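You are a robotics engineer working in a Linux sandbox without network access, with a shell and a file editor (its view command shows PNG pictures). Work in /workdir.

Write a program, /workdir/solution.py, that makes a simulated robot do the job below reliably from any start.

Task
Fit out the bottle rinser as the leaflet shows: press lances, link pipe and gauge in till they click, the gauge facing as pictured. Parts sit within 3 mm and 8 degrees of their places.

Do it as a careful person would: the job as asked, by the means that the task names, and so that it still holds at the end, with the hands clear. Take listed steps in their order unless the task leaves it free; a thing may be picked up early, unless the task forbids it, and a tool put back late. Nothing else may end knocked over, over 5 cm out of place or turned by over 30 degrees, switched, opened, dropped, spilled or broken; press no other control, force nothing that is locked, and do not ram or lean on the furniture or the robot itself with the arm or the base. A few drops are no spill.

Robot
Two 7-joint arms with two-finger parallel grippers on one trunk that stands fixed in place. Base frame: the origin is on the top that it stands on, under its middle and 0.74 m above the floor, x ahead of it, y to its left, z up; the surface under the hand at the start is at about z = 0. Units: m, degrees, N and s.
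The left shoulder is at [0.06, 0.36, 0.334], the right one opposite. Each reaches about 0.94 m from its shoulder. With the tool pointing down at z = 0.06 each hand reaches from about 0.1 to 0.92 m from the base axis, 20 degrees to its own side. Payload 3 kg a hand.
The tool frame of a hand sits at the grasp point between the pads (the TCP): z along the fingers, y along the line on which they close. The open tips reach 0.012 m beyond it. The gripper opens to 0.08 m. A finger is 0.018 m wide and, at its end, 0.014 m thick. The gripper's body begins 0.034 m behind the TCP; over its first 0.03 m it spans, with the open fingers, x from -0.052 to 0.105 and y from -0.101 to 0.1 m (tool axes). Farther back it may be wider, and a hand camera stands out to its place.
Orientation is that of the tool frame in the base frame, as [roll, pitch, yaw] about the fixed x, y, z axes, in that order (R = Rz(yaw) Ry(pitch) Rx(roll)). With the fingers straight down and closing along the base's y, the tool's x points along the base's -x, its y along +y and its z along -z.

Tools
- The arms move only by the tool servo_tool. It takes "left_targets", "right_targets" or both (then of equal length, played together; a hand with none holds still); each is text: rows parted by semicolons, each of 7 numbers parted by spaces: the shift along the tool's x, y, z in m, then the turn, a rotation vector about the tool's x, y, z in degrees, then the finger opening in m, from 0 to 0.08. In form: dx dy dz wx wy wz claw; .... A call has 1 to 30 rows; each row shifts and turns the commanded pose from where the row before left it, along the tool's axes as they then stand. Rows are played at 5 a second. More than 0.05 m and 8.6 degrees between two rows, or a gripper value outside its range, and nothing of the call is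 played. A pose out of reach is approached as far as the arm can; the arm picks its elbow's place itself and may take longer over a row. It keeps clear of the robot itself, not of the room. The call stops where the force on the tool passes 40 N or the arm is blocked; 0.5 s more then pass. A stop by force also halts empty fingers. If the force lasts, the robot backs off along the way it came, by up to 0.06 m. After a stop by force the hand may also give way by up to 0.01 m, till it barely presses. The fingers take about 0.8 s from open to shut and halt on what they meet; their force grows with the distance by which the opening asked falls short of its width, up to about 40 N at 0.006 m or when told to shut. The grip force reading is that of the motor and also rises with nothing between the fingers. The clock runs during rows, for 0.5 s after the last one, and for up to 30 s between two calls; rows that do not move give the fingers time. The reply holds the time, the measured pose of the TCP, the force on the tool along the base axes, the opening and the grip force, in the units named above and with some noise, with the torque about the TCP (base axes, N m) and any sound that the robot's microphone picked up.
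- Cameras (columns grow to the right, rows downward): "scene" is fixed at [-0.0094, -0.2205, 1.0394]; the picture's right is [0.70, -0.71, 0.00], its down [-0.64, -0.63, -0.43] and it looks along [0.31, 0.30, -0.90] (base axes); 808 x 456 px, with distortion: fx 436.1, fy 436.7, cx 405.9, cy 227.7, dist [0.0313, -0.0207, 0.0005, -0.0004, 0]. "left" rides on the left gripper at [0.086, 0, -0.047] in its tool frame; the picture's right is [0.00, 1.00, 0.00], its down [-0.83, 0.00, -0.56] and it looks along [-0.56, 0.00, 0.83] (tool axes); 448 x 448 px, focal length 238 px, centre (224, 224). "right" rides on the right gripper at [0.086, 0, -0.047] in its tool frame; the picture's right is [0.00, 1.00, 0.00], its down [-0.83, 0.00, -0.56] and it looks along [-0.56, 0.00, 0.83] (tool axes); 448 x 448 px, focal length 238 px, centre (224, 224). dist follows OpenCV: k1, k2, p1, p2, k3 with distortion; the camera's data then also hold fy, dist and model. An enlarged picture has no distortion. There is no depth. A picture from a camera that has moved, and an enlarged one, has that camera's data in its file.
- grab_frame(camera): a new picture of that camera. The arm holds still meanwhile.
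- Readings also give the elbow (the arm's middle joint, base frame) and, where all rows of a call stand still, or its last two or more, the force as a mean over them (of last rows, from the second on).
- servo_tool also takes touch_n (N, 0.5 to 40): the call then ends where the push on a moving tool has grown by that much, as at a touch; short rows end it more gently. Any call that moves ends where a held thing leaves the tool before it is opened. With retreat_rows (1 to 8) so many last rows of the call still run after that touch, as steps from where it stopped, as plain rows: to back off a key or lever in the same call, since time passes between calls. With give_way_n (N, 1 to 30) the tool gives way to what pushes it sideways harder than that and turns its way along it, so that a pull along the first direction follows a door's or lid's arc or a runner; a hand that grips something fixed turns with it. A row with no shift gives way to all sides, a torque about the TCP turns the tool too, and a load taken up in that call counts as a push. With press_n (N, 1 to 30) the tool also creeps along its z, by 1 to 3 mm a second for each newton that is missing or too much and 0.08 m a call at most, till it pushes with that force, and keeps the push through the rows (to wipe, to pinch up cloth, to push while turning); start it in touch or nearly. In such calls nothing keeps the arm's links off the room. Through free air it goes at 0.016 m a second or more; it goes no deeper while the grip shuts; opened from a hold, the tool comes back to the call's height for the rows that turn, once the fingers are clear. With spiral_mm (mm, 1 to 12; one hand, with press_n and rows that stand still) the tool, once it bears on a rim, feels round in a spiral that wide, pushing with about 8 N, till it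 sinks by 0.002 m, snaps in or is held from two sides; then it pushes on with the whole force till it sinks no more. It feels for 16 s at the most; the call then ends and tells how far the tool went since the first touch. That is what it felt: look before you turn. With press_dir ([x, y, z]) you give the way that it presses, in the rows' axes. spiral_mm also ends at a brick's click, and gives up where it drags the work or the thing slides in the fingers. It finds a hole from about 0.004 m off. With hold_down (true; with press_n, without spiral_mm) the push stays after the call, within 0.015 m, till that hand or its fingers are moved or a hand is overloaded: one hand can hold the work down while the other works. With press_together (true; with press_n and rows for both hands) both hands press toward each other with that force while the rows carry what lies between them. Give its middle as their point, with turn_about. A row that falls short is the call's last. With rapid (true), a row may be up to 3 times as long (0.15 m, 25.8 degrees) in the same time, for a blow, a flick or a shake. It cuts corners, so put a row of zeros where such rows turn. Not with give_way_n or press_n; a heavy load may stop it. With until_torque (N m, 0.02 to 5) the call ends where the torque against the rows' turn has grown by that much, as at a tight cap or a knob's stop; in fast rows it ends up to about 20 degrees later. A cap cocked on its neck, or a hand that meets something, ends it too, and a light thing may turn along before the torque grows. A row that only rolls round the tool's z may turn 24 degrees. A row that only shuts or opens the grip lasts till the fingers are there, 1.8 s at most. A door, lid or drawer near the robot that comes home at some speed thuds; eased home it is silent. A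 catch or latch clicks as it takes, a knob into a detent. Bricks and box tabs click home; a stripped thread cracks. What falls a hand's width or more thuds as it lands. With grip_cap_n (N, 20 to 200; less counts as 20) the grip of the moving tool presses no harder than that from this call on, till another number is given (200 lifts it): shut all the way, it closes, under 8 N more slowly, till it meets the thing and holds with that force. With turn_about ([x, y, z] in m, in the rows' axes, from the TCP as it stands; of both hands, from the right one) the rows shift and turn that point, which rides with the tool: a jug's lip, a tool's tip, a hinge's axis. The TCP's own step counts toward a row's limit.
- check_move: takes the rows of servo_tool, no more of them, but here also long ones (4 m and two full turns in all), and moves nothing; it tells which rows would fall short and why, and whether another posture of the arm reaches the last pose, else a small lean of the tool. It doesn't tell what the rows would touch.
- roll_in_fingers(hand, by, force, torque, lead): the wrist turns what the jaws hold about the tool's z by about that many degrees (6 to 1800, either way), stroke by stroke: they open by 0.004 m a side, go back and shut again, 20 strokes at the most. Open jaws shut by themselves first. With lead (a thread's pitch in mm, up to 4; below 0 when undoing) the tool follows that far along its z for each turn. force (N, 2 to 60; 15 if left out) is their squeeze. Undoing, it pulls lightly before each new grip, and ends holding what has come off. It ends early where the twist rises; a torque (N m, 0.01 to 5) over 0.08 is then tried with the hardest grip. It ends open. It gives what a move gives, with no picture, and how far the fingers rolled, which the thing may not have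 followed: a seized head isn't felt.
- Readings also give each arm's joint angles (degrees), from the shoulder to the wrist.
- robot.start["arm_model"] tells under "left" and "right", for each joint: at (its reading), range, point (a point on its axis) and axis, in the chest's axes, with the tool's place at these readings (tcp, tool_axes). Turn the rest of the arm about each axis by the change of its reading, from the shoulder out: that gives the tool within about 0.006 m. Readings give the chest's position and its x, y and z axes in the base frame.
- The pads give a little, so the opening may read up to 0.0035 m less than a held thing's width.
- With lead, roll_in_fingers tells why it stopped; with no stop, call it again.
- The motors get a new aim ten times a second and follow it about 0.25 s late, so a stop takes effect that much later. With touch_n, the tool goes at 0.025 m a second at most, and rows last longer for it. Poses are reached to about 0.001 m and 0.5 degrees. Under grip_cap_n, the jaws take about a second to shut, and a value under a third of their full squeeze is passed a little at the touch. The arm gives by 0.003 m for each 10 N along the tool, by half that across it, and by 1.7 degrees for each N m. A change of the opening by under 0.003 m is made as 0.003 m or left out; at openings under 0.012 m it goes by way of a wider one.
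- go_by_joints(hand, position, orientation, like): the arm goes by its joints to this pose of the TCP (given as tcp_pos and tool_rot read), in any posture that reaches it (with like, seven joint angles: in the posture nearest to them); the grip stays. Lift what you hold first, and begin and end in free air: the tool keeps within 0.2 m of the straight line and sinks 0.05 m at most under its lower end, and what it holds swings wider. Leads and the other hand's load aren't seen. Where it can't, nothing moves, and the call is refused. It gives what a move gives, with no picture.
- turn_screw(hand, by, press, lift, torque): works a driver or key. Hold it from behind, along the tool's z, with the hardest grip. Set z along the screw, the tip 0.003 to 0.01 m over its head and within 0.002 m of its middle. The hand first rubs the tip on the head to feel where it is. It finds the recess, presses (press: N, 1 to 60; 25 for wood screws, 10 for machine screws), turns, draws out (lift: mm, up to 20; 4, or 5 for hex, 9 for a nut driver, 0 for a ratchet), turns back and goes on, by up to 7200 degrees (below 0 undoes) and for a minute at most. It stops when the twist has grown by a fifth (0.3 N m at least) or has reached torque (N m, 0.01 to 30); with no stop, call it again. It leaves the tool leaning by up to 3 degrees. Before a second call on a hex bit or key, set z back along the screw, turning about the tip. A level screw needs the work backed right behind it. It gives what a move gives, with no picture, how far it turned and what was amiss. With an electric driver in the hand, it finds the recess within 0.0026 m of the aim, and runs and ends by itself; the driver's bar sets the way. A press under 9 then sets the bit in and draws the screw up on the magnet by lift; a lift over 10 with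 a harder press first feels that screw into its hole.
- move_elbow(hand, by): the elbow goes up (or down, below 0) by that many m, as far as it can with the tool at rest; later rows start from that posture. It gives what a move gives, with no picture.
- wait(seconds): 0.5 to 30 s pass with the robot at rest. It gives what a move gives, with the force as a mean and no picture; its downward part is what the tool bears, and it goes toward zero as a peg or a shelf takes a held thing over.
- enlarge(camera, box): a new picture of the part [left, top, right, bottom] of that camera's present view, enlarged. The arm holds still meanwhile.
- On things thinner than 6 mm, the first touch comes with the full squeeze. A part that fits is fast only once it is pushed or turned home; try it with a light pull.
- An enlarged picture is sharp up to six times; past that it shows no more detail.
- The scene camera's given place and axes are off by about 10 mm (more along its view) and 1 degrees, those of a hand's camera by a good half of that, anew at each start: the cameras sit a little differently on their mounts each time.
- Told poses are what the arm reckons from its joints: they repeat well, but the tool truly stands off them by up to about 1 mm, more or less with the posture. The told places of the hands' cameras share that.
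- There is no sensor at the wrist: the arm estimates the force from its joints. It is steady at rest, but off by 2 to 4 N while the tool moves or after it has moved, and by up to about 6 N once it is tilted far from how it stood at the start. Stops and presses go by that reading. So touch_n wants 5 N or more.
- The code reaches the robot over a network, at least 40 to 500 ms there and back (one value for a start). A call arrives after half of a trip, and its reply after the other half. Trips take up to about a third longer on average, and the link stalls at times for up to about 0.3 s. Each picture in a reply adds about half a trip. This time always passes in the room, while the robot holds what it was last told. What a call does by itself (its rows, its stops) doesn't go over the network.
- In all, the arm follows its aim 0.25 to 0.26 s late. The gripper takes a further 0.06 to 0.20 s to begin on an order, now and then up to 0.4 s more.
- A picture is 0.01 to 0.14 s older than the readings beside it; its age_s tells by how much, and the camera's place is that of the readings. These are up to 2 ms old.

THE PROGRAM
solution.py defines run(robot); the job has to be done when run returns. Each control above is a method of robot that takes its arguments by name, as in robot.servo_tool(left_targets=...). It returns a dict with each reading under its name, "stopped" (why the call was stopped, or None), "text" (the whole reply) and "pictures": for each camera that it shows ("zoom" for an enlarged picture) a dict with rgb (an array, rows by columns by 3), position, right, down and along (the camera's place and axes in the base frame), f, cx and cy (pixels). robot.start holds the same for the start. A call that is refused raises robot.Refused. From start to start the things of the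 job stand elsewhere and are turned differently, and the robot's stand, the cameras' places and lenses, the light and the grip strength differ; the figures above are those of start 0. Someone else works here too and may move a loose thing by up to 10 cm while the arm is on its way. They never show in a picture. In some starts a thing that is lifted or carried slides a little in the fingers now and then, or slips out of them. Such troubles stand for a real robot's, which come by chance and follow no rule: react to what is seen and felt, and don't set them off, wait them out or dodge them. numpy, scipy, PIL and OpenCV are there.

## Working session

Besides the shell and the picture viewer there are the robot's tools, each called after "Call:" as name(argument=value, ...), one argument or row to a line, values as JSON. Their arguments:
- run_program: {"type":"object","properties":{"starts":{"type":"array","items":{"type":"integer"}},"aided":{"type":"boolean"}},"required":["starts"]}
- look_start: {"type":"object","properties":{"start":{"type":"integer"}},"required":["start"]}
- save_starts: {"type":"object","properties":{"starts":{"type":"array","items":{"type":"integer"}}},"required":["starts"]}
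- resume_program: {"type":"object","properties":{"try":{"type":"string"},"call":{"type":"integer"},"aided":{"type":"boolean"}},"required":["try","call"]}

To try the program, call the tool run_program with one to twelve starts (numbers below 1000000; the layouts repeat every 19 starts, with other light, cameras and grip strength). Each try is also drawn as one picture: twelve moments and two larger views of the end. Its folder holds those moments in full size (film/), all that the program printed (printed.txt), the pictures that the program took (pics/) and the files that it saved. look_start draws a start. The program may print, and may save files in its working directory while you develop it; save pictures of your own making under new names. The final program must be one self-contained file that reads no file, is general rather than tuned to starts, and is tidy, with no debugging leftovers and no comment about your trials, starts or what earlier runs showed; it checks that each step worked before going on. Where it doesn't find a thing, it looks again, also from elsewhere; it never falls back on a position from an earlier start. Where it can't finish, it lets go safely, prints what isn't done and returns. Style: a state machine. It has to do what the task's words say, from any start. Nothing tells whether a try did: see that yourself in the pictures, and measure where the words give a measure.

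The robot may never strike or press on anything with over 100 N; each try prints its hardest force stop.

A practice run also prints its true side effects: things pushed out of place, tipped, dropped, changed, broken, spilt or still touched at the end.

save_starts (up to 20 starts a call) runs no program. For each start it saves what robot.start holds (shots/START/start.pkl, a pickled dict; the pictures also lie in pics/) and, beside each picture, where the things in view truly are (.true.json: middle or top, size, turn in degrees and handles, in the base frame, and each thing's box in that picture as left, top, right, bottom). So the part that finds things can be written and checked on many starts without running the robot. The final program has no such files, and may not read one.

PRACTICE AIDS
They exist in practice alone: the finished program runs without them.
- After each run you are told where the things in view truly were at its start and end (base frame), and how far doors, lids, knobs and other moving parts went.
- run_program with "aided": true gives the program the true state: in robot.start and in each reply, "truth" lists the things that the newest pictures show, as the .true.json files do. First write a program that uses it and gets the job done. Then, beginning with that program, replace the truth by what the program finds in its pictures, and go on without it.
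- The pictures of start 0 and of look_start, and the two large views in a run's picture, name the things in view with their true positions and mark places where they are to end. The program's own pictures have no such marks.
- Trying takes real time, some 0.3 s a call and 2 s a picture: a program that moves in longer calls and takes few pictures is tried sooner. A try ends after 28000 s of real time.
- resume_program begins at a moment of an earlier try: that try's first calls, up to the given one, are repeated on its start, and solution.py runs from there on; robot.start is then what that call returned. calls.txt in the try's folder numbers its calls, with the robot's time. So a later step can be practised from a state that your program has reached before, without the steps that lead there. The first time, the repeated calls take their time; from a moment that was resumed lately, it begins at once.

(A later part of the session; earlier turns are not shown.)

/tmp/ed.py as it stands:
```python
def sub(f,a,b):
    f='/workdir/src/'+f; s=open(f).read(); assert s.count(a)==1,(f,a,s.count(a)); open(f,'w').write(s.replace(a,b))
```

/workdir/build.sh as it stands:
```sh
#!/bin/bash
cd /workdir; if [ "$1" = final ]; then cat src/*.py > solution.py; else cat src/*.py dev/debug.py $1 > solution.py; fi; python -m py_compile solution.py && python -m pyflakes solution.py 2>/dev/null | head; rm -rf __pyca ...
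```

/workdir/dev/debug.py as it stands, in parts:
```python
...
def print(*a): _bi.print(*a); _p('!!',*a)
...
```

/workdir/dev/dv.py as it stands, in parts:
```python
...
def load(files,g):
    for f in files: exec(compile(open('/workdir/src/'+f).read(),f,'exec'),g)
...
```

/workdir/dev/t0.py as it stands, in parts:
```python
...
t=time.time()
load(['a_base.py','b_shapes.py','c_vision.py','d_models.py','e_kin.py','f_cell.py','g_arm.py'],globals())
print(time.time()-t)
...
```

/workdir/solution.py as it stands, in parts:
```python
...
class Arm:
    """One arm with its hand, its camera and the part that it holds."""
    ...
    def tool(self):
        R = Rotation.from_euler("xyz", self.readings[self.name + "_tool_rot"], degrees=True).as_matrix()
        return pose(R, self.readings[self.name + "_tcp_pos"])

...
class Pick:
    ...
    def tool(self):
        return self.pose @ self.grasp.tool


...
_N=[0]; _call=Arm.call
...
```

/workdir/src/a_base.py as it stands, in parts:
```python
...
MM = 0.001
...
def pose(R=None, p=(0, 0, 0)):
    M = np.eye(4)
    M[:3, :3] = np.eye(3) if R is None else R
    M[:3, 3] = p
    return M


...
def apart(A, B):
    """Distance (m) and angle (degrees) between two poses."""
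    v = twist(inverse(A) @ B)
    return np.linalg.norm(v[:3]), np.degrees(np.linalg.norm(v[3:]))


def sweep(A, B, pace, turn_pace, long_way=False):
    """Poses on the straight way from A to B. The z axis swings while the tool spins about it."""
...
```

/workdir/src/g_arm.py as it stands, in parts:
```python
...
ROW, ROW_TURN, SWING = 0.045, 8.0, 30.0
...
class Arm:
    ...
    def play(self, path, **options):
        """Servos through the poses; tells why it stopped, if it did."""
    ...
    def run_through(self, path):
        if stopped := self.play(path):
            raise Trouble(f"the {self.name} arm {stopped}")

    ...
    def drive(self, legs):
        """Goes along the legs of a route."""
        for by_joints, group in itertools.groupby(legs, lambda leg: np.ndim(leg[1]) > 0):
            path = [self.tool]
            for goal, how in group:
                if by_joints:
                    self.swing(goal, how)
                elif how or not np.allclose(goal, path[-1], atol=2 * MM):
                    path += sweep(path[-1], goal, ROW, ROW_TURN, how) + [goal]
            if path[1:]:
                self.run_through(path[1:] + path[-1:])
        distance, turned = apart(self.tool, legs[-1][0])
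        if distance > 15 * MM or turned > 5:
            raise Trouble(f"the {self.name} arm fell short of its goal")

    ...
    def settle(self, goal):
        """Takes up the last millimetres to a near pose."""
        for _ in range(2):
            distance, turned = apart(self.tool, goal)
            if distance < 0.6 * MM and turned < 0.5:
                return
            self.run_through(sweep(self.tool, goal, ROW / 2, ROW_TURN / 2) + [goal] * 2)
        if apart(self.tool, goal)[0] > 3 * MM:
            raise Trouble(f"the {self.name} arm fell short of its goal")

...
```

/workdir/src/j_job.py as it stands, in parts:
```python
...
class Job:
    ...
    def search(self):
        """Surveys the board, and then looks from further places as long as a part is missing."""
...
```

```bash
cd /workdir; python - <<'E'
import pickle
L=pickle.load(open('runs/027_start100/log.pkl','rb'))
print(type(L), len(L))
e=L[0] if isinstance(L,list) else None
print(type(e), e.keys() if isinstance(e,dict) else [type(x) for x in e])
E
ls runs/027_start100/pics | sed -n 1,400p | tr '\n' ' ' | cut -c1-1500; cat src/d_models.py
```

```text
<class 'dict'> 2
000_left.json 000_left.png 000_right.json 000_right.png 000_scene.json 000_scene.png 010_right.json 010_right.png 011_zoom.json 011_zoom.png 015_zoom.json 015_zoom.png 018_zoom.json 018_zoom.png 022_zoom.json 022_zoom.png 025_zoom.json 025_zoom.png 029_zoom.json 029_zoom.png 036_zoom.json 036_zoom.png 040_zoom.json 040_zoom.png 043_zoom.json 043_zoom.png 047_zoom.json 047_zoom.png 051_zoom.json 051_zoom.png 054_left.json 054_left.png 058_left.json 058_left.png 061_zoom.json 061_zoom.png 062_zoom.json 062_zoom.png 063_zoom.json 063_zoom.png 064_zoom.json 064_zoom.png 065_zoom.json 065_zoom.png 066_zoom.json 066_zoom.png 067_zoom.json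 067_zoom.png 068_zoom.json 068_zoom.png 069_zoom.json 069_zoom.png 070_zoom.json 070_zoom.png 073_zoom.json 073_zoom.png 074_zoom.json 074_zoom.png 075_zoom.json 075_zoom.png 076_zoom.json 076_zoom.png 077_zoom.json 077_zoom.png 078_zoom.json 078_zoom.png 079_zoom.json 079_zoom.png 080_zoom.json 080_zoom.png 081_zoom.json 081_zoom.png 082_zoom.json 082_zoom.png 088_zoom.json 088_zoom.png 096_zoom.json 096_zoom.png 100_zoom.json 100_zoom.png 101_zoom.json 101_zoom.png 110_zoom.json 110_zoom.png 118_zoom.json 118_zoom.png 127_zoom.json 127_zoom.png 131_zoom.json 131_zoom.png 132_zoom.json 132_zoom.png 141_zoom.json 141_zoom.png 147_zoom.json 147_zoom.png 156_zoom.json 156_zoom.png 160_zoom.json 160_zoom.png 161_zoom.json 161_zoom.png 170_zoom.json 170_zoom.png 176_zoom.json 176_zoom.png 182_zoom.json 182_zoom.png 187_zoom.json 187_zoom.png 188_zoom.


# ---------------------------------------------------------------- the hand

NOMINAL_MOUNT = pose(axes((-0.5622, 0, 0.827), EY), (0.086, 0, -0.047))
FULL_OPENING = 0.08


@functools.cache
def hand_in_mm(opening, camera):
    half = opening / 2
    solids = [Block((-20, 20), (-101, 101), (-115, -34)), Block((-53, -20), (-18, 18), (-82, -45))]
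    if camera:
        solids += [Block((68, 108), (-17, 17), (-84, -38)), Block((20, 75), (-9, 9), (-102, -62)),
                   Block((-60, 45), (-60, 60), (-160, -100))]
    for side in (-1, 1):
        for width, inner, outer, length in ((9, 0, 14.5, (-6, 12)), (10, 1, 22, (-20, -6)), (11, 7, 27, (-35, -20))):
            solids.append(Block((-width, width), sorted((side * (half + inner), side * (half + outer))), length))
    return Shape(*solids, step=8 * MM)


def hand_shape(opening, camera=True):
    """The gripper in its tool frame."""
    return hand_in_mm(round(opening / MM), camera)


# ---------------------------------------------------------------- the parts

@dataclass(eq=False)
class Grasp:
    """A way to hold a part. A final grasp leaves the part free to go into its place."""
    tool: np.ndarray
    width: float
    opening: float
    cost: float
    final: bool


def grasps(point, R, width, opening, cost=0, final=False, tilts=(0,), rolls=(0,), depths=(3,), sides=(0,)):
    """Grasps of a point (mm), with the tool rolled about its x and tilted about its y from R."""
    return [Grasp(backed(pose(R @ turn(EX, roll) @ turn(EY, tilt) @ turn(EZ, side), np.array(point) * MM), depth * MM),
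                  width * MM, opening * MM, cost + abs(tilt) / 40 + (depth - depths[0]) / 5, final)
            for tilt, roll, depth, side in itertools.product(tilts, rolls, depths, sides)]


@dataclass(eq=False)
class Kind:
    """A sort of thing. Its origin is on its seat, and its z is up when it is fitted.

    It is spotted by a patch (m2) of its colour at its mark (mm), in one of its rests, and it is laid down
    in one of its lies. It looks the same in spins turns about z, and goes travel deep into its place."""
    name: str
    shape: Shape
    colour: str
    mark: tuple
    rests: list
    patch: float = 0.0
    spins: int = 1
    grasps: list = ()
    lies: list = ()
    travel: float = 0.0
    clicks: int = 1
    grip: float = 200

    def alike(self, M):
        """The poses that can't be told from M; the first of a round thing has its y uppermost."""
        if self.spins > 2 and abs(M[2, 2]) < 0.99:
            M = pose(axes(M[:3, 2], np.cross(EZ, M[:3, 2])), M[:3, 3])
        return [M @ pose(turn(EZ, 360 * k / self.spins)) for k in range(self.spins)]

    def levelled(self, M):
        """The pose set truly upright if it is nearly so."""
        if angle(M[:3, 2], EZ) > 3:
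            return M
        R = axes(EZ, M[:3, 0])
        return pose(R, place(M, self.shape.middle) - R @ self.shape.middle)


def headings(*rotations, pace=15):
    return [turn(EZ, yaw) @ R for R in rotations for yaw in range(0, 360, pace)]


def spigot(colour, radius, length, collar, height):
    return [(0, -length, colour), (radius - 1, -length, colour), (radius, 1 - length, colour),
            (radius, 0, colour), (collar, 0, colour), (collar, height, colour), (0, height, "")]


UPRIGHT, FROM_TOP, FROM_SIDE = np.eye(3), axes(-EZ, EX), axes(-EY, -EZ)
BOTH_SIDES, ROLLS, TILTS, DEPTHS = (0, 180), (0, -10, 10, -20, 20), (0, -20, 20, -40, 40), (3, 5.5, 8)

LANCE = Kind(
    "lance", colour="blue", mark=(0, 0, 8), patch=70e-6, spins=24, travel=18 * MM,
    shape=Shape(Turned([(0, -18, "steel"), (4, -18, "steel"), (5, -17, "steel"), (5, 0, "blue"), (9, 0, "blue"),
                        (9, 14.8, "blue"), (7.6, 16.2, "blue"), (4, 16.2, "steel"), (4, 70.2, "brass"),
                        (4, 76.2, "brass"), (1.2, 81, "brass"), (0, 81, "")])),
    lies=[turn(EX, 93)], rests=[UPRIGHT] + headings(turn(EX, 93), turn(EX, 65), turn(EX, 115), pace=10),
    grasps=grasps((0, 0, 50), FROM_TOP, 8, 30, final=True, tilts=TILTS)
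    + grasps((0, 0, 8), FROM_SIDE, 18, 26, 1, tilts=TILTS, depths=(3, 6), sides=BOTH_SIDES)
    + grasps((0, 0, -13), FROM_SIDE, 10, 18, 2, tilts=TILTS[:3], depths=(4,), sides=BOTH_SIDES)
    + [g for z in (28, 40, 52, 64) for g in grasps((0, 0, z), FROM_SIDE, 8, 16, 2, tilts=TILTS[:3],
                                                  depths=(7, 9), sides=BOTH_SIDES)]
    + grasps((0, 0, 8), FROM_SIDE @ turn(EZ, 90), 16, 26, 12, depths=(17.8,), sides=BOTH_SIDES))

CUP = Kind(
    "neck cup", colour="white", mark=(0, 0, 20), spins=24, travel=65 * MM, clicks=0, grip=20,
    shape=Shape(Turned([(r, z, "white") for r, z in ((4.5, 0), (10, 0), (10, 10), (17, 12), (25, 28), (25, 40),
                                                     (22, 40), (22, 29), (14, 15), (4.5, 15))])),
    lies=[UPRIGHT, turn(EX, 64), turn(EX, 180)],
    rests=[UPRIGHT, turn(EX, 180)] + headings(turn(EX, 64), turn(EX, 90), turn(EX, 25), pace=20),
    grasps=grasps((0, 0, 34), FROM_TOP, 50, 66, final=True, tilts=(0, -15, 15, -30, 30, -45, 45), depths=(4,))
    + grasps((0, 0, 34), FROM_TOP, 50, 60, tilts=(-65, 65, -90, 90), depths=(3, 8))
    + grasps((0, 0, 34), UPRIGHT, 50, 60, 1, tilts=(0, -20, 20), depths=(8, 11))
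    + grasps((0, 0, 2), UPRIGHT, 20, 30, 1, tilts=(0, -20, 20), depths=(7,)))

BEND = [(21.6 + 8.4 * np.cos(a), 0, 19.6 + 8.4 * np.sin(a)) for a in np.linspace(0, np.pi / 2, 6)]
LINK = Kind(
    "link pipe", colour="red", mark=(0, 0, 13), patch=350e-6, spins=2, travel=18 * MM,
    shape=Shape(Tube([(30, 0, 7)] + BEND + [(-x, y, z) for x, y, z in BEND[::-1]] + [(-30, 0, 7)], 7, "red"),
                *(Turned(spigot("red", 5, 18, 8.5, 11), at=(x, 0, 0)) for x in (-30, 30))),
    lies=[turn(EX, 94)], rests=headings(UPRIGHT, turn(EX, 92), turn(EX, 62), turn(EX, 122)),
    grasps=grasps((0, 0, 28), FROM_TOP, 14, 24, final=True, rolls=(0, -15, 15, -25, 25, -35, 35))
    + grasps((0, 0, -11), FROM_SIDE, 70, 80, 0.5, tilts=TILTS, depths=DEPTHS, sides=BOTH_SIDES)
    + grasps((0, 0, 10), FROM_SIDE, 77, 80, 6, tilts=TILTS, depths=DEPTHS, sides=BOTH_SIDES)
    + [g for x, z in itertools.product((-30, 30), (-3, 2, 8))
       for g in grasps((x, 0, z), FROM_SIDE, 17, 25, 1, tilts=TILTS, rolls=ROLLS, depths=DEPTHS, sides=BOTH_SIDES)]
    + [g for x in (-10, 0, 10) for g in grasps((x, 0, 28), FROM_SIDE @ turn(EZ, 90), 14, 21, 2,
                                               rolls=ROLLS, depths=DEPTHS, sides=BOTH_SIDES)])

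GAUGE = Kind(
    "gauge", colour="brass", mark=(0, 0, -2), patch=60e-6, travel=18 * MM,
    shape=Shape(Turned(spigot("brass", 5, 17.8, 8, 13)[:-2] + [(8, 13, ""), (0, 13, "")]),
                Turned([(0, -11, "black"), (21.8, -11, "black"), (24, -8.8, "black"), (24, 9.8, "black"),
                        (22.8, 11, "black"), (21.5, 11, "dial"), (0, 11, "")], at=(0, 0, 34), axis=EY)),
    lies=[turn(EX, -90), turn(EX, 90)],
    rests=headings(UPRIGHT, *(turn(EX, side * tilt) for side in (-1, 1) for tilt in (65, 90, 115)),
                   turn(EY, 68)),
    grasps=[g for R in (FROM_TOP, FROM_TOP @ turn(EZ, 180))
            for g in grasps((0, 0, 49), R, 22, 31, final=True, tilts=(0, -15, -30))]
    + [g for R in (FROM_SIDE, turn(EZ, 180) @ FROM_SIDE)
       for g in grasps((0, 0, 0.5), R, 16, 24, 1, tilts=TILTS, rolls=ROLLS, depths=(3, 5), sides=BOTH_SIDES)
       + [g for around in range(-75, 76, 15) for g in grasps(
           (0, 0, 34), R @ turn(EZ, around), 48, 56, 2, tilts=TILTS, depths=(6, 10, 14), sides=BOTH_SIDES)]]
    + [g for R in (FROM_TOP @ turn(EY, 90), FROM_TOP @ turn(EY, -90))
       for g in grasps((0, 0, 34), R, 22, 31, 2, tilts=TILTS, depths=(10,), sides=BOTH_SIDES)
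       + grasps((0, 0, 0.5), R, 16, 24, 1, tilts=TILTS, depths=(5, 8), sides=BOTH_SIDES)])

KINDS = LANCE, CUP, LINK, GAUGE


# ---------------------------------------------------------------- the rinser and its surroundings

BACK_ROW, FRONT_ROW = [(31, y) for y in (-78, 0, 78)], [(-31, y) for y in (-30, 30, 78)]
SOCKET = [(5.25, -18, "dark"), (10.2, -18, "steel"), (10.2, 0, "steel"), (6.7, 0, "steel"), (5.25, -1.8, "dark")]
SOCKETS = Shape(*(Turned(SOCKET, at=(x, y, 0)) for x, y in BACK_ROW + FRONT_ROW))
SOCKET_HEIGHT, BOARD_HEIGHT = 54 * MM, 10 * MM

PAN = Kind(
    "rinser pan", colour="brass", mark=(-31, 57, -18), patch=400e-6, rests=headings(UPRIGHT, pace=5),
    shape=Shape(*SOCKETS.solids, Block((16, 46), (-97, 97), (-43, -18), "steel"),
                Block((-46, 16), (-45, -15), (-43, -18), "steel"), Block((-46, -16), (14, 96), (-43, -18), "brass"),
                Block((-36, -26), (96, 136), (-31, -21)), Block((-62.5, 72.5), (-125, 125), (-44, -42)),
                *(Block((x - 1, x + 1), (-125, 125), (-44, -32.5), "steel") for x in (-61.5, 71.5)),
                *(Block((-62.5, 72.5), (y - 1, y + 1), (-44, -32.5), "steel") for y in (-124, 124)), step=5 * MM))

STEPS = ([(LANCE, pose(p=(x * MM, y * MM, 0))) for x, y in BACK_ROW]
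         + [(CUP, pose(p=(x * MM, y * MM, 16 * MM))) for x, y in BACK_ROW]
         + [(LINK, pose(turn(EZ, 90), (-31 * MM, 0, 0))), (GAUGE, pose(turn(EZ, 90), (-31 * MM, 78 * MM, 0)))])

BOARD = Shape(Block((-140, 140), (-280, 280), (-10, 0), "teal"), step=20 * MM)
BOARD_UNDER_PAN = pose(p=(-25 * MM, 0, BOARD_HEIGHT - SOCKET_HEIGHT))
HOLDER, PEG = (Shape(Turned([(0, 0, ""), (r, 0, ""), (r, 16, ""), (0, 16, "")])) for r in (10, 4))
BOARD_FITTINGS = ([(HOLDER, xy) for xy in ((75, 175), (5, 230), (-65, 175), (-100, -25), (-100, -85), (-100, 70))]
                  + [(PEG, xy) for xy in ((85, -170), (7, -230), (-71, -170))])


def slab(x, y, z):
    return Shape(Block(x, y, z), step=0.1)


TABLE = slab((-1000, 1500), (-1500, 1500), (-200, 0))
UNSURVEYED = slab((-160, 160), (-400, 400), (0, 120))
SHEET = Shape(Block((-210, 210), (0, 320), (-3, 0), "white"), step=20 * MM)
LEANING = pose(turn(EZ, -90) @ turn(EX, 54), (0.172, 0, -BOARD_HEIGHT))
LEAFLET, LEAFLET_RANGE, NEXT_LEAFLET = (slab(across, (-20, 340), (-300, front)) for across, front in
                                        (((-230, 230), 3), ((-320, 320), 20), ((300, 900), 20)))
BACK_WALL, SHELF = slab((355, 800), (-1500, 1500), (0, 1500)), slab((255, 800), (-1500, -270), (310, 500))
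SIDE_WALL = slab((-800, 800), (585, 900), (0, 1500))
SIDE_WALL_AT_NEAREST = pose(p=(0.3, -0.1, 0))
TRUNK = Shape(Block((-50, 92), (-48, 48), (0, 125)), Tube([(0, 0, 0), (0, 0, 1100)], 35, ""), step=20 * MM)
COLUMN = Shape(Turned([(r, z, "") for r, z in ((0, 0), (102, 0), (102, 230), (118, 280), (118, 390), (0, 440))]),
               step=30 * MM)Traceback (most recent call last):
  File "<stdin>", line 5, in <module>
TypeError: 'NoneType' object is not iterable
```

```bash
cd /workdir; cat > /tmp/res1.py <<'E'
_RESUME=('027_start104',151,'release')
_c0=Arm.call
def _c2(self,control,**a):
    r=_c0(self,control,**a)
    _bi.print(_N[0],control,str(a)[:400],'->',self.tool[:3,3]*1000,self.readings[self.name+'_tool_rot'],self.joints,r.get(self.name+'_wrist_force'),self.width)
    if _N[0]in(152,153): _bi.print(r['text'])
    if _N[0]>=156: raise SystemExit
    return r
Arm.call=_c2
E
./build.sh /tmp/res1.py; tail -3 solution.py
```

```text
    if _N[0]>=156: raise SystemExit
    return r
Arm.call=_c2
```

Call:
resume_program(
  try="027_start104",
  call=151,
)

```text
start 104: the program ran to its end; ended at 308 s after 5 calls; force stops 0; side effects: none; picture: runs/028_start104/film.png
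truly, at the start (base frame, m): neck cup middle [0.469, -0.135, 0.03], turned 18.0 degrees; neck cup middle [0.368, -0.205, 0.03], turned 165.0 degrees; neck cup middle [0.28, -0.12, 0.03], turned -90.0 degrees; spray lance middle [0.426, 0.225, 0.059], turned -90.0 degrees; spray lance middle [0.356, 0.28, 0.059], turned -90.0 degrees; spray lance middle [0.286, 0.225, 0.059], turned -90.0 degrees; link pipe middle [0.248, -0.214, 0.017], turned 107.0 degrees; rinser gauge middle [0.241, 0.202, 0.021], turned -131.0 degrees; rinser leaflet middle [0.631, 0.06, 0.133], turned -91.0 degrees; rinser pan middle [0.381, 0.056, 0.032], turned -90.0 degrees; teal work board middle [0.351, 0.05, 0.013], turned -90.0 degrees
truly, at the end (base frame, m): neck cup middle [0.469, -0.135, 0.03], turned 18.0 degrees; neck cup middle [0.368, -0.205, 0.03], turned 165.0 degrees; neck cup middle [0.28, -0.12, 0.03], turned -90.0 degrees; spray lance middle [0.408, -0.028, 0.085], turned -132.0 degrees; spray lance middle [0.407, 0.128, 0.085], turned -108.0 degrees; spray lance middle [0.407, 0.05, 0.085], turned -119.0 degrees; link pipe middle [0.248, -0.213, 0.017], turned 106.0 degrees; rinser gauge middle [0.241, 0.202, 0.021], turned -131.0 degrees; rinser pan middle [0.381, 0.056, 0.032], turned -90.0 degrees; teal work board middle [0.351, 0.05, 0.013], turned -90.0 degrees; rinser leaflet middle [0.631, 0.06, 0.133], turned -91.0 degrees
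9]
right_tcp_pos: [0.408, 0.1283, 0.1064]
right_tool_rot: [179.9, 0.7, -134.6]
right_wrist_force: [0.8, 0.3, -0.4]
right_mean force: [0.67, 0.14, -0.21]
right_wrist_torque: [0.05, -0.15, -0.07]
right_gripper_width: 0.03
right_grasp_force: 0.1
right_joint angles: [29.2, 30.3, 25.5, 116.3, -21.2, 37.0, 23.2]
right_elbow: [0.238, -0.2199, 0.5691]
right joints allow a turn about the tool's z of: [140.0, -250.0]
chest position: [-0.0, 0.0, 0.334]
chest axes: [[1.0, 0.0, 0.0], [0.0, 1.0, 0.0], [0.0, 0.0, 1.0]]
153 servo_tool {'right_targets': '-0.00117 0.00017 -0.02754 -0.00000 0.30000 0.00052 0.03000; -0.00103 0.00017 -0.02754 0.00000 0.30000 0.00052 0.03000; 0.00000 -0.00000 0.00000 -0.00000 -0.00000 0.00000 0.03000; 0.00000 0.00000 0.00000 -0.00000 0.00000 -0.00000 0.03000'} -> [409.7 130.3 146.6] [-179.9, -1.0, -134.6] [ 27.8  26.7  27.8 114.6 -17.5  43.8  20.7] [2.0, 1.4, -0.1] 0.03
clock: 302.1
left_tcp_pos: [0.3308, 0.3477, 0.6213]
left_tool_rot: [-179.9, -0.1, -179.9]
left_wrist_force: [-0.4, 0.1, 0.4]
left_mean force: [-0.42, -0.01, 0.43]
left_wrist_torque: [-0.04, 0.02, 0.01]
left_gripper_width: 0.03
left_grasp_force: 0.0
left_joint angles: [17.5, -42.9, -7.3, 112.8, -5.2, 109.9, 10.5]
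left_elbow: [-0.0851, 0.417, 0.6209]
right_tcp_pos: [0.4097, 0.1303, 0.1466]
right_tool_rot: [-179.9, -1.0, -134.6]
right_wrist_force: [2.0, 1.4, -0.1]
right_mean force: [1.86, 1.13, 0.27]
right_wrist_torque: [-0.08, 0.13, 0.03]
right_gripper_width: 0.03
right_grasp_force: 0.1
right_joint angles: [27.8, 26.7, 27.8, 114.6, -17.5, 43.8, 20.7]
right_elbow: [0.2259, -0.229, 0.5832]
right joints allow a turn about the tool's z of: [110.0, -250.0]
chest position: [-0.0, 0.0, 0.334]
chest axes: [[1.0, 0.0, 0.0], [0.0, 1.0, 0.0], [0.0, 0.0, 1.0]]
154 enlarge {'camera': 'right', 'box': [98, 108, 369, 379]} -> [409.7 130.3 146.6] [-179.9, -1.0, -134.6] [ 27.8  26.7  27.8 114.6 -17.5  43.8  20.7] None 0.03
155 servo_tool {'right_targets': '-0.00000 -0.00000 0.00000 -0.00000 -0.00000 0.00000 0.06600; -0.00000 -0.00000 0.00000 -0.00000 -0.00000 0.00000 0.06600'} -> [408.9 130.8 146.8] [-179.9, -1.0, -134.6] [ 27.9  26.7  27.8 114.6 -17.6  43.7  20.8] [2.4, 1.2, 0.0] 0.0659
156 check_move {'right_targets': '0.07326 -0.11484 0.02317 -0.12227 -0.48922 16.64544 0.06600; 0.03748 -0.13109 0.02243 -0.25728 -0.43369 16.64544 0.06600; 0.00000 0.00000 0.05500 0.00004 0.00011 0.00000 0.06600'} -> [408.9 130.8 146.8] [-179.9, -1.0, -134.6] [ 27.9  26.7  27.8 114.6 -17.6  43.7  20.8] None 0.0659
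```

```bash
cd /workdir; head -c 2500 runs/028_start104/printed.txt; cat runs/028_start104/calls.txt | tail -8
```

```text
152 servo_tool {'right_targets': '0.00000 0.00000 0.00000 -0.00000 0.00000 -0.00000 0.03000; 0.00000 0.00000 0.00000 -0.00000 0.00000 -0.00000 0.03000'} -> [408.  128.3 106.4] [179.9, 0.7, -134.6] [ 29.2  30.3  25.5 116.3 -21.2  37.   23.2] [0.8, 0.3, -0.4] 0.03
clock: 300.4
left_tcp_pos: [0.3308, 0.3477, 0.6213]
left_tool_rot: [-179.9, -0.1, -179.9]
left_wrist_force: [-0.5, 0.0, 0.4]
left_mean force: [-0.42, -0.01, 0.42]
left_wrist_torque: [-0.05, 0.0, 0.01]
left_gripper_width: 0.03
left_grasp_force: 0.0
left_joint angles: [17.5, -42.9, -7.3, 112.8, -5.2, 109.9, 10.5]
left_elbow: [-0.0851, 0.417, 0.6209]
right_tcp_pos: [0.408, 0.1283, 0.1064]
right_tool_rot: [179.9, 0.7, -134.6]
right_wrist_force: [0.8, 0.3, -0.4]
right_mean force: [0.67, 0.14, -0.21]
right_wrist_torque: [0.05, -0.15, -0.07]
right_gripper_width: 0.03
right_grasp_force: 0.1
right_joint angles: [29.2, 30.3, 25.5, 116.3, -21.2, 37.0, 23.2]
right_elbow: [0.238, -0.2199, 0.5691]
right joints allow a turn about the tool's z of: [140.0, -250.0]
chest position: [-0.0, 0.0, 0.334]
chest axes: [[1.0, 0.0, 0.0], [0.0, 1.0, 0.0], [0.0, 0.0, 1.0]]
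153 servo_tool {'right_targets': '-0.00117 0.00017 -0.02754 -0.00000 0.30000 0.00052 0.03000; -0.00103 0.00017 -0.02754 0.00000 0.30000 0.00052 0.03000; 0.00000 -0.00000 0.00000 -0.00000 -0.00000 0.00000 0.03000; 0.00000 0.00000 0.00000 -0.00000 0.00000 -0.00000 0.03000'} -> [409.7 130.3 146.6] [-179.9, -1.0, -134.6] [ 27.8  26.7  27.8 114.6 -17.5  43.8  20.7] [2.0, 1.4, -0.1] 0.03
clock: 302.1
left_tcp_pos: [0.3308, 0.3477, 0.6213]
left_tool_rot: [-179.9, -0.1, -179.9]
left_wrist_force: [-0.4, 0.1, 0.4]
left_mean force: [-0.42, -0.01, 0.43]
left_wrist_torque: [-0.04, 0.02, 0.01]
left_gripper_width: 0.03
left_grasp_force: 0.0
left_joint angles: [17.5, -42.9, -7.3, 112.8, -5.2, 109.9, 10.5]
left_elbow: [-0.0851, 0.417, 0.6209]
right_tcp_pos: [0.4097, 0.1303, 0.1466]
right_tool_rot: [-179.9, -1.0, -134.6]
right_wrist_force: [2.0, 1.4, -0.1]
right_mean force: [1.86, 1.13, 0.27]
right_wrist_torque: [-0.08, 0.13, 0.03]
right_gripper_width: 0.03
right_grasp_force: 0.1
right_joint angles: [27.8, 26.7, 27.8, 114.6, -17.5, 43.8, 20.7]
right_elbow: [0.2259, -0.229, 0.5832]
right joints allow a turn about the tool's z of: [110.0, -250.0]
chest position: [-0.0, 0.0, 0.334]
chest axes: [[1.0, 0.0, 0.0], [0.0, 1.0, 0.0], [0.0, 0.0, 1.0]]
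154 enlarge {'camera': 'right', 'box': [98, 108, 369, 379]} -> [409.7 130.3 146.6] [-179.9, -1.0, -134.6] [ 27.8  26.7  27.8 114.6 -17.5149 292.2 s servo_tool
150 295.1 s servo_tool
151 298.1 s servo_tool
152 300.4 s servo_tool
153 302.1 s servo_tool
154 302.4 s enlarge
155 307.8 s servo_tool
156 308.2 s check_move
```

```bash
cd /workdir; cat > /tmp/rel.py <<'E'
import pickle,re,glob,numpy as np
for r in sorted(glob.glob('runs/027_*')+glob.glob('runs/025_*')):
    L=pickle.load(open(r+'/log.pkl','rb'))['log']; byc={e['call']:e for e in L}
    T=open(r+'/trace.txt').read().split('\n'); last=None; out=[]
    for l in T:
        m=re.match(r'\s+call (\d+) \w+ (\{.*\}) tcp \[(.*?)\] F \[(.*?)\]',l)
        if m: last=(int(m[1]),m[2],np.array(m[3].split(),float),np.array(m[4].split(),float))
        m=re.match(r'>> VERIFY step (\d) \w+ clock \S+ call (\d+)',l)
        if m and int(m[2])+1 in byc:
            e=byc[int(m[2])+1]; d=e['tool'][:3,3]*1000-last[2]+55*e['tool'][:3,2]
            p=re.search(r"press_n': (\d+)",last[1])
            out.append('%s:%s %.0f'%(m[1],p[1] if p else 't',np.linalg.norm(d)))
    print(r[5:],' | '.join(out))
E
python /tmp/rel.py
```

```text
025_start48 0:30 13 | 1:22 7 | 2:30 13 | 3:t 1 | 4:t 1 | 5:t 1 | 6:22 7 | 7:22 7
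025_start52 0:22 9 | 1:22 8 | 2:30 12 | 3:t 0 | 4:t 1 | 5:12 6 | 6:22 7 | 7:22 8
025_start53 0:22 10 | 1:30 12 | 2:22 10 | 3:t 1 | 4:t 0 | 5:t 1 | 6:14 4 | 7:30 10
025_start54 0:22 9 | 1:22 9 | 2:22 10 | 3:t 1 | 4:t 1 | 5:t 0 | 6:t 0 | 7:22 8
025_start56 0:22 9 | 1:22 8 | 2:30 11 | 3:t 1 | 4:t 1 | 5:t 0 | 6:14 4 | 7:22 9
025_start58 0:22 10 | 1:t 1 | 2:22 7 | 3:t 0 | 4:t 1 | 5:t 1 | 6:t 0 | 7:30 11
025_start59 0:22 11 | 1:22 8 | 2:22 8 | 3:t 1 | 4:t 0 | 5:t 1 | 6:22 7 | 7:30 13
025_start60 0:22 10 | 1:22 8 | 2:30 12 | 3:t 0 | 4:t 1 | 5:t 0 | 6:30 10 | 7:30 11
025_start61 0:22 9 | 1:t 1 | 2:22 9 | 3:t 0 | 4:t 0 | 5:t 1 | 6:22 9 | 7:22 8
025_start64 0:22 8 | 1:30 12 | 2:22 10 | 3:t 0 | 4:t 1 | 5:t 1 | 6:22 6 | 7:22 10
027_start100 0:22 8 | 1:30 12 | 2:30 12 | 3:t 1 | 4:t 1 | 5:t 1 | 6:22 7 | 7:30 10
027_start101 0:22 11 | 1:22 10 | 2:22 10 | 3:t 1 | 4:t 0 | 5:t 1 | 6:30 9 | 7:30 12
027_start102 0:30 12 | 1:22 9 | 2:22 10 | 3:t 1 | 4:t 0 | 5:t 1 | 6:14 4 | 7:22 9
027_start103 0:30 11 | 1:22 9 | 2:22 9 | 3:t 0 | 4:t 1 | 5:t 1 | 6:22 6 | 7:30 12
027_start104 0:30 13 | 1:30 13 | 3:t 0 | 4:t 1 | 5:t 0 | 6:14 5 | 7:22 7
027_start105 0:t 1 | 1:22 8 | 2:t 1 | 3:t 0 | 4:t 1 | 5:t 1 | 6:30 10 | 7:30 12
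027_start106 0:22 8 | 1:30 11 | 2:22 9 | 3:t 1 | 4:t 1 | 5:t 1 | 6:14 5 | 7:22 6
027_start107 0:22 9 | 1:22 9 | 2:30 13 | 3:t 1 | 4:t 1 | 5:t 1 | 6:22 8 | 7:22 8
027_start108 0:22 10 | 1:30 12 | 2:22 10 | 3:t 0 | 4:t 1 | 5:t 1 | 6:22 7 | 7:t 0
027_start109 0:22 9 | 1:30 13 | 2:22 9 | 3:t 1 | 4:t 0 | 5:t 1 | 6:22 7 | 7:22 7
```

```bash
cd /workdir; PYTHONPATH=/tmp python - <<'E'
from ed import sub
sub('g_arm.py','''        if distance > 15 * MM or turned > 5:''','''        if distance > 20 * MM or turned > 5:''')
sub('g_arm.py','''        """Takes up the last millimetres to a near pose."""
        for _ in range(2):
            distance, turned = apart(self.tool, goal)
            if distance < 0.6 * MM and turned < 0.5:
                return
            self.run_through(sweep(self.tool, goal, ROW / 2, ROW_TURN / 2) + [goal] * 2)
''','''        """Takes up the last millimetres to a near pose, or stops at a touch."""
        for _ in range(2):
            distance, turned = apart(self.tool, goal)
            if distance < 0.6 * MM and turned < 0.5:
                break
            if self.play(sweep(self.tool, goal, ROW / 2, ROW_TURN / 2) + [goal] * 2, touch_n=8):
                break
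''')
E
./build.sh final; awk 'length>120' solution.py; cat src/a_base.py src/h_find.py; grep -n "open(\|pickle\|truth\|import " solution.py
```

```text
"""Fits out the bottle rinser as its leaflet shows.

Three lances are pressed into the back row of sockets, a neck cup is slid onto each, then the
link pipe and the gauge are pressed into the front row, the dial facing away from the cups.
Things are found by fitting their shapes to the pictures of the hand cameras. A part that lies
the wrong way for its socket is passed from one hand to the other.
"""
import collections
import contextlib
import enum
import functools
import heapq
import itertools
from dataclasses import dataclass

import cv2
import numpy as np
from scipy.ndimage import gaussian_filter1d
from scipy.optimize import least_squares
from scipy.spatial.transform import Rotation

MM = 0.001
EX, EY, EZ = np.eye(3)
HANDS = ("left", "right")


class Trouble(Exception):
    """A step didn't go as planned."""


# ---------------------------------------------------------------- poses

def unit(v):
    v = np.asarray(v, float)
    return v / (np.linalg.norm(v, axis=-1, keepdims=True) + 1e-12)


def pose(R=None, p=(0, 0, 0)):
    M = np.eye(4)
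    M[:3, :3] = np.eye(3) if R is None else R
    M[:3, 3] = p
    return M


def turn(axis, degrees):
    return cv2.Rodrigues(unit(axis) * np.radians(degrees))[0]


def axes(z, x):
    """The rotation with this z axis whose x axis is nearest to x."""
    z = unit(z)
    x = unit(np.asarray(x, float) - np.dot(x, z) * z)
    return np.column_stack([x, np.cross(z, x), z])


def inverse(M):
    return np.linalg.inv(M)


def place(M, points):
    return np.asarray(points, float) @ M[:3, :3].T + M[:3, 3]


def local(M, points):
    return (np.asarray(points, float) - M[:3, 3]) @ M[:3, :3]


def shifted(M, by):
    return pose(M[:3, :3], M[:3, 3] + by)


def backed(M, distance):
    """The tool pose drawn back along the fingers."""
    return shifted(M, -distance * M[:3, 2])


def raised(M, height):
    return shifted(M, max(0, height - M[2, 3]) * EZ)


def small(v):
    """The pose for a shift v[:3] and a rotation vector v[3:]."""
    return pose(cv2.Rodrigues(np.array(v[3:], float))[0], v[:3])


def twist(M):
    return np.r_[M[:3, 3], Rotation.from_matrix(M[:3, :3]).as_rotvec()]


def angle(a, b):
    return np.degrees(np.arccos(np.clip(np.sum(unit(a) * unit(b), -1), -1, 1)))


def apart(A, B):
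    """Distance (m) and angle (degrees) between two poses."""
    v = twist(inverse(A) @ B)
    return np.linalg.norm(v[:3]), np.degrees(np.linalg.norm(v[3:]))


def sweep(A, B, pace, turn_pace, long_way=False):
    """Poses on the straight way from A to B. The z axis swings while the tool spins about it."""
    lean, hinge = angle(A[:3, 2], B[:3, 2]), np.cross(A[:3, 2], B[:3, 2]) + 1e-9 * A[:3, 0]
    rest = (turn(hinge, lean) @ A[:3, :3]).T @ B[:3, :3]
    spin = np.degrees(np.arctan2(rest[1, 0], rest[0, 0]))
    spin -= np.copysign(360, spin) * long_way
    shift = B[:3, 3] - A[:3, 3]
    n = int(max(np.linalg.norm(shift) / pace, np.hypot(lean, spin) / turn_pace)) + 1
    return [pose(turn(hinge, lean * s) @ A[:3, :3] @ turn(EZ, spin * s), A[:3, 3] + s * shift)
            for s in np.arange(1, n + 1) / n]


# ---------------------------------------------------------------- finding things

COARSE_TO_FINE, FINE = (5, 3.5, 2.5, 1.5, 1, 0.7), (2, 1.5, 1, 0.7)
LIKELY, SURE = 0.45, 0.62
LOOKOUTS = (0.07, 0.46, 25), (0.1, 0.42, 0), (0.12, 0.42, 22), (0.12, 0.36, 8), (0.04, 0.4, -12)


def ray(view, pixel, heights):
    """The points at these heights that appear at a pixel."""
    eye, way = view.camera[:3, 3], view.camera[:3, :3] @ np.r_[(pixel - view.centre) / view.f, 1]
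    return eye + np.outer((np.array(heights) - eye[2]) / min(way[2], -0.1), way)


def blobs(view, colour, smallest):
    """The middles of the patches of a colour, largest first; smallest is an area on the table."""
    _, _, stats, middles = cv2.connectedComponentsWithStats(np.uint8(view.tints[colour] > 0.5))
    area = stats[:, cv2.CC_STAT_AREA] * (view.camera[2, 3] / view.f) ** 2
    return [middles[k] for k in np.argsort(-area) if k and area[k] > smallest]


def coloured_spots(kind, views):
    """Where the patches of a kind's colour are, from two views."""
    heights = np.arange(0, 0.14, 2 * MM)
    for view, second in (views, views[::-1]):
        partners = np.reshape(blobs(second, kind.colour, kind.patch), (-1, 2))
        for pixel in blobs(view, kind.colour, kind.patch):
            points = ray(view, pixel, heights)
            miss = np.linalg.norm(second.project(points)[0][:, None] - partners, axis=2).min(1, initial=99)
            yield points[miss.argmin()] if miss.min() < 6 else ray(view, pixel, [0.02])[0]


def round_spots(kind, views, middle, rests):
    """Where the outline of a kind shows in the views around a point, best first."""
    shifts, spots = grid(*[np.arange(-48, 49, 4)] * 2), []
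    for tile, R in itertools.product(grid(range(-250, 251, 100), range(-400, 401, 100)), rests):
        M = pose(R, middle * [1, 1, 0] + tile + 0.025 * EZ - R @ kind.mark * MM)
        score = np.mean([agreement(view, kind.shape, M, shifts, 3 * MM) for view in views], 0).reshape(25, 25)
        peaks = np.flatnonzero((score == cv2.dilate(score, np.ones((9, 9)))) & (score > 0.3))
        spots += [(score.flat[k], place(M, np.array(kind.mark) * MM) + shifts[k]) for k in peaks]
    return sorted(spots, key=lambda spot: -spot[0])


def dial_shows(M, views):
    """Above 0 if the gauge's bright, lettered dial shows where the pose has it, below 0 if on the other side."""
    evidence, disc = 0.0, np.vstack([circle(3 * r)[:, [0, 2, 1]] * r for r in (8, 11, 13, 15, 17)])
    for view, side in itertools.product(views, (-1, 1)):
        face = place(M, (disc + [0, 11.5 * side, 34]) * MM)
        facing = side * M[:3, 1] @ unit(view.camera[:3, 3] - face.mean(0)) - 0.15
        pixels, depths = view.project(face[view.shows(face)])
        if facing > 0 and len(pixels) > len(face) / 3:
            (u, v), green = pixels.astype(int).T, view.image[..., 1]
            brush = np.ones((int(1.75 * MM * view.f / depths.mean()) * 2 + 3,) * 2)
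            strokes = cv2.morphologyEx(green, cv2.MORPH_BLACKHAT, brush)[v, u] / (green[v, u] + 40)
            lettered = np.clip((np.percentile(strokes, 92) - 0.11) / 0.05, -1, 1)
            bright = np.mean(view.tints["dial"][v, u] - view.tints["black"][v, u])
            evidence += side * facing * (0.6 * lettered + 0.4 * bright)
    return evidence


def righted(kind, M, views):
    """The pose, turned round if it is a gauge whose dial shows on the other side."""
    return M @ pose(turn(EZ, 180)) if kind is GAUGE and dial_shows(M, views) < -0.03 else M


def recognise(kind, point, views, others=(), span=12, guesses=()):
    """The pose of a thing whose mark lies within span (mm) of a point, and how well it fits the views."""
    steps = np.linspace(-span, span, 9)
    shifts, trials = grid(steps, steps, steps[::2]), []
    for R in kind.rests:
        M = pose(R, point - R @ kind.mark * MM)
        score = sum(agreement(view, kind.shape, M, shifts, span / 5 * MM) for view in views)
        trials.append((score.max(), shifted(M, shifts[score.argmax()])))
    trials.sort(key=lambda trial: -trial[0])
    fits = [fit(kind.shape, M, views, COARSE_TO_FINE, others) for M in [*guesses, *(M for _, M in trials[:5])]]
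    return fit(kind.shape, righted(kind, max(fits, key=lambda found: found[1])[0], views), views, FINE, others)


def refit(shape, M, views, others, millimetres, degrees, frame=None):
    """Fits a shape that is expected at M, give or take so much along and about the frame's axes."""
    frame = pose(p=place(M, shape.middle)) if frame is None else frame
    prior = M, frame, tolerances(millimetres * np.ones(3), degrees * np.ones(3))
    return max((fit(shape, M, views, reaches, others, prior) for reaches in (FINE, COARSE_TO_FINE)),
               key=lambda found: found[1])


def locate_in_hand(shape, expected, view):
    """The pose of a part between the fingers, where it may have slid or swung from the expected one."""
    def merit(found):
        distance, turned = apart(expected, found[0])
        return found[1] - 5 * distance - 0.003 * turned

    fits = [refit(shape, expected, [view], (), (2, 0.5, 2), (3, 3, 2), view.tool)]
    if fits[0][1] < 0.72:
        shifts, trials = grid(range(-15, 16, 3), (0,), range(-15, 16, 3)) @ view.tool[:3, :3].T, []
        for swing, roll in itertools.product(range(-42, 43, 6), (0, -10, 10)):
            M = view.tool @ pose(turn(EY, swing) @ turn(EX, roll)) @ inverse(view.tool) @ expected
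            score = agreement(view, shape, M, shifts, 1.5 * MM)
            trials.append((shifted(M, shifts[score.argmax()]), score.max()))
        fits += [refit(shape, M, [view], (), (4, 0.7, 4), (6, 6, 3), view.tool)
                 for M, _ in sorted(trials, key=merit)[-6:]]
    return max(fits, key=merit)


def candidates(kind, views, cell, barred, thorough):
    """Parts of a kind that the wide views seem to show, best first."""
    if kind.colour in VIVID:
        spots = coloured_spots(kind, views)
    else:
        rests = kind.rests[::3] if thorough else kind.rests[:1]
        spots = [point for _, point in round_spots(kind, views, cell.board[:3, 3], rests)]
        barred = [(shape, M) for shape, M in barred if shape is not LANCE.shape]
    tried, found = [place(M, np.array(kind.mark) * MM) for shape, M in barred if shape is kind.shape], []
    for point in spots:
        if (np.all(np.abs(local(cell.board, point)[:2]) < (0.3, 0.48)) and len(found) < cell.missing(kind) + 4
                and all(np.linalg.norm(point - other) > 0.025 for other in tried)
                and all(shape.distance(local(M, point)) > 5 * MM for shape, M in barred)):
            tried.append(point)
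            found.append(recognise(kind, point, views, cell.things(), 12 if kind.colour in VIVID else 16))
    parts = [Part(kind, M) for M, score in sorted(found, key=lambda one: -one[1]) if score > LIKELY]
    return [part for part in parts if cell.has_room_for(part, 12 * MM)][:cell.missing(kind) + 1]


def locate_sheet(board, views):
    """The pose of the leaflet that leans behind the board, or None if the views don't show it clearly."""
    shifts, trials = grid(range(-20, 21, 2), range(-110, 111, 3)), []
    for yaw in range(-6, 7):
        M = board @ LEANING
        M[:3, :3] = turn(EZ, yaw) @ M[:3, :3]
        score = np.mean([agreement(view, SHEET, M, shifts, 2 * MM) for view in views], 0)
        trials.append((score.max(), shifted(M, shifts[score.argmax()])))
    score, M = max(trials, key=lambda trial: trial[0])
    return M if score > SURE else None


def survey(arm, cell, side, heading, thorough):
    """Looks over the board from two places; forgets the parts that are gone and finds the missing ones."""
    views = []
    for ahead, distance, lean in LOOKOUTS:
        if len(views) < 2 and arm.go(arm.viewpoint(place(cell.board, (ahead, side, 0)), distance, heading, lean)):
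            views.append(arm.look())
    if len(views) < 2:
        return
    for part in list(cell.loose):
        seeing = [view for view in views if view.shows(part.middle[None], cell.things(part))[0]]
        if seeing and fit(*part.body, seeing, FINE, cell.things(part))[1] < LIKELY:
            cell.loose.remove(part)
    if cell.sheet is None:
        cell.sheet = locate_sheet(cell.board, views)
    printed = [(shape, M @ pose(p=0.06 * EY)) for shape, M in cell.leaflets()]
    barred = cell.things() + arm.columns() + [(TRUNK, pose())] + printed
    parts = [part for kind in KINDS if cell.missing(kind) for part in candidates(kind, views, cell, barred, thorough)]
    closer = [[arm.look(part.middle, 0.07) for part in parts] for view in views[::-1] if parts and arm.go(view.tool)]
    found = [(part.kind, *recognise(part.kind, part.mark, pair, cell.things(), 6, [part.pose]))
             for part, pair in zip(parts, zip(*closer))]
    for kind, M, score in sorted(found, key=lambda one: -one[2]):
        if score > SURE and cell.missing(kind) and cell.has_room_for(Part(kind, M), 5 * MM):
            cell.loose.append(Part(kind, kind.levelled(M)))
    cell.surveyed = True


def locate_sockets(M, view):
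    """The pose of the pan, looked for within 2 cm of M, and how well it fits the view."""
    shifts, trials = grid(*[np.arange(-21, 22, 1.5)] * 2), []
    for z in range(-20, 21, 4):
        level = shifted(M, z * MM * EZ)
        score = agreement(view, SOCKETS, level, shifts, MM)
        trials.append((score.max(), shifted(level, shifts[score.argmax()])))
    trials.sort(key=lambda trial: -trial[0])
    return max((fit(SOCKETS, M, [view], (3, 2) + FINE) for _, M in trials[:2]), key=lambda found: found[1])


def fit_mounts(sightings, pan):
    """Finds how the cameras sit on the hands from (arm, tool pose, pan in the camera's frame) triples.
    Corrects the arms' mounts and gives the pan's pose."""
    arms = list(dict.fromkeys(arm for arm, _, _ in sightings))

    def unpack(x):
        return pan @ small(x[:6]), {arm: NOMINAL_MOUNT @ small(v) for arm, v in zip(arms, x[6:].reshape(-1, 6))}

    def misfits(x):
        M, mounts = unpack(x)
        return np.array([twist(inverse(M) @ tool @ mounts[arm] @ seen) for arm, tool, seen in sightings])

    def residuals(x):
        M = unpack(x)[0]
        return np.r_[(misfits(x) / tolerances([0.5] * 3, (0.4, 0.4, 0.2))).ravel(),
                     (x[6:].reshape(-1, 6) / tolerances([8] * 3, [1] * 3)).ravel(),
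                     (M[2, 3] - SOCKET_HEIGHT) / (0.5 * MM), M[:2, 2] / np.radians(0.15)]

    x = least_squares(residuals, np.zeros(6 + 6 * len(arms)), loss="soft_l1", x_scale=MM).x
    M, mounts = unpack(x)
    for arm in arms:
        arm.mount[:] = mounts[arm]
    return M
8:import collections
9:import contextlib
10:import enum
11:import functools
12:import heapq
13:import itertools
14:from dataclasses import dataclass
16:import cv2
17:import numpy as np
18:from scipy.ndimage import gaussian_filter1d
19:from scipy.optimize import least_squares
20:from scipy.spatial.transform import Rotation
```

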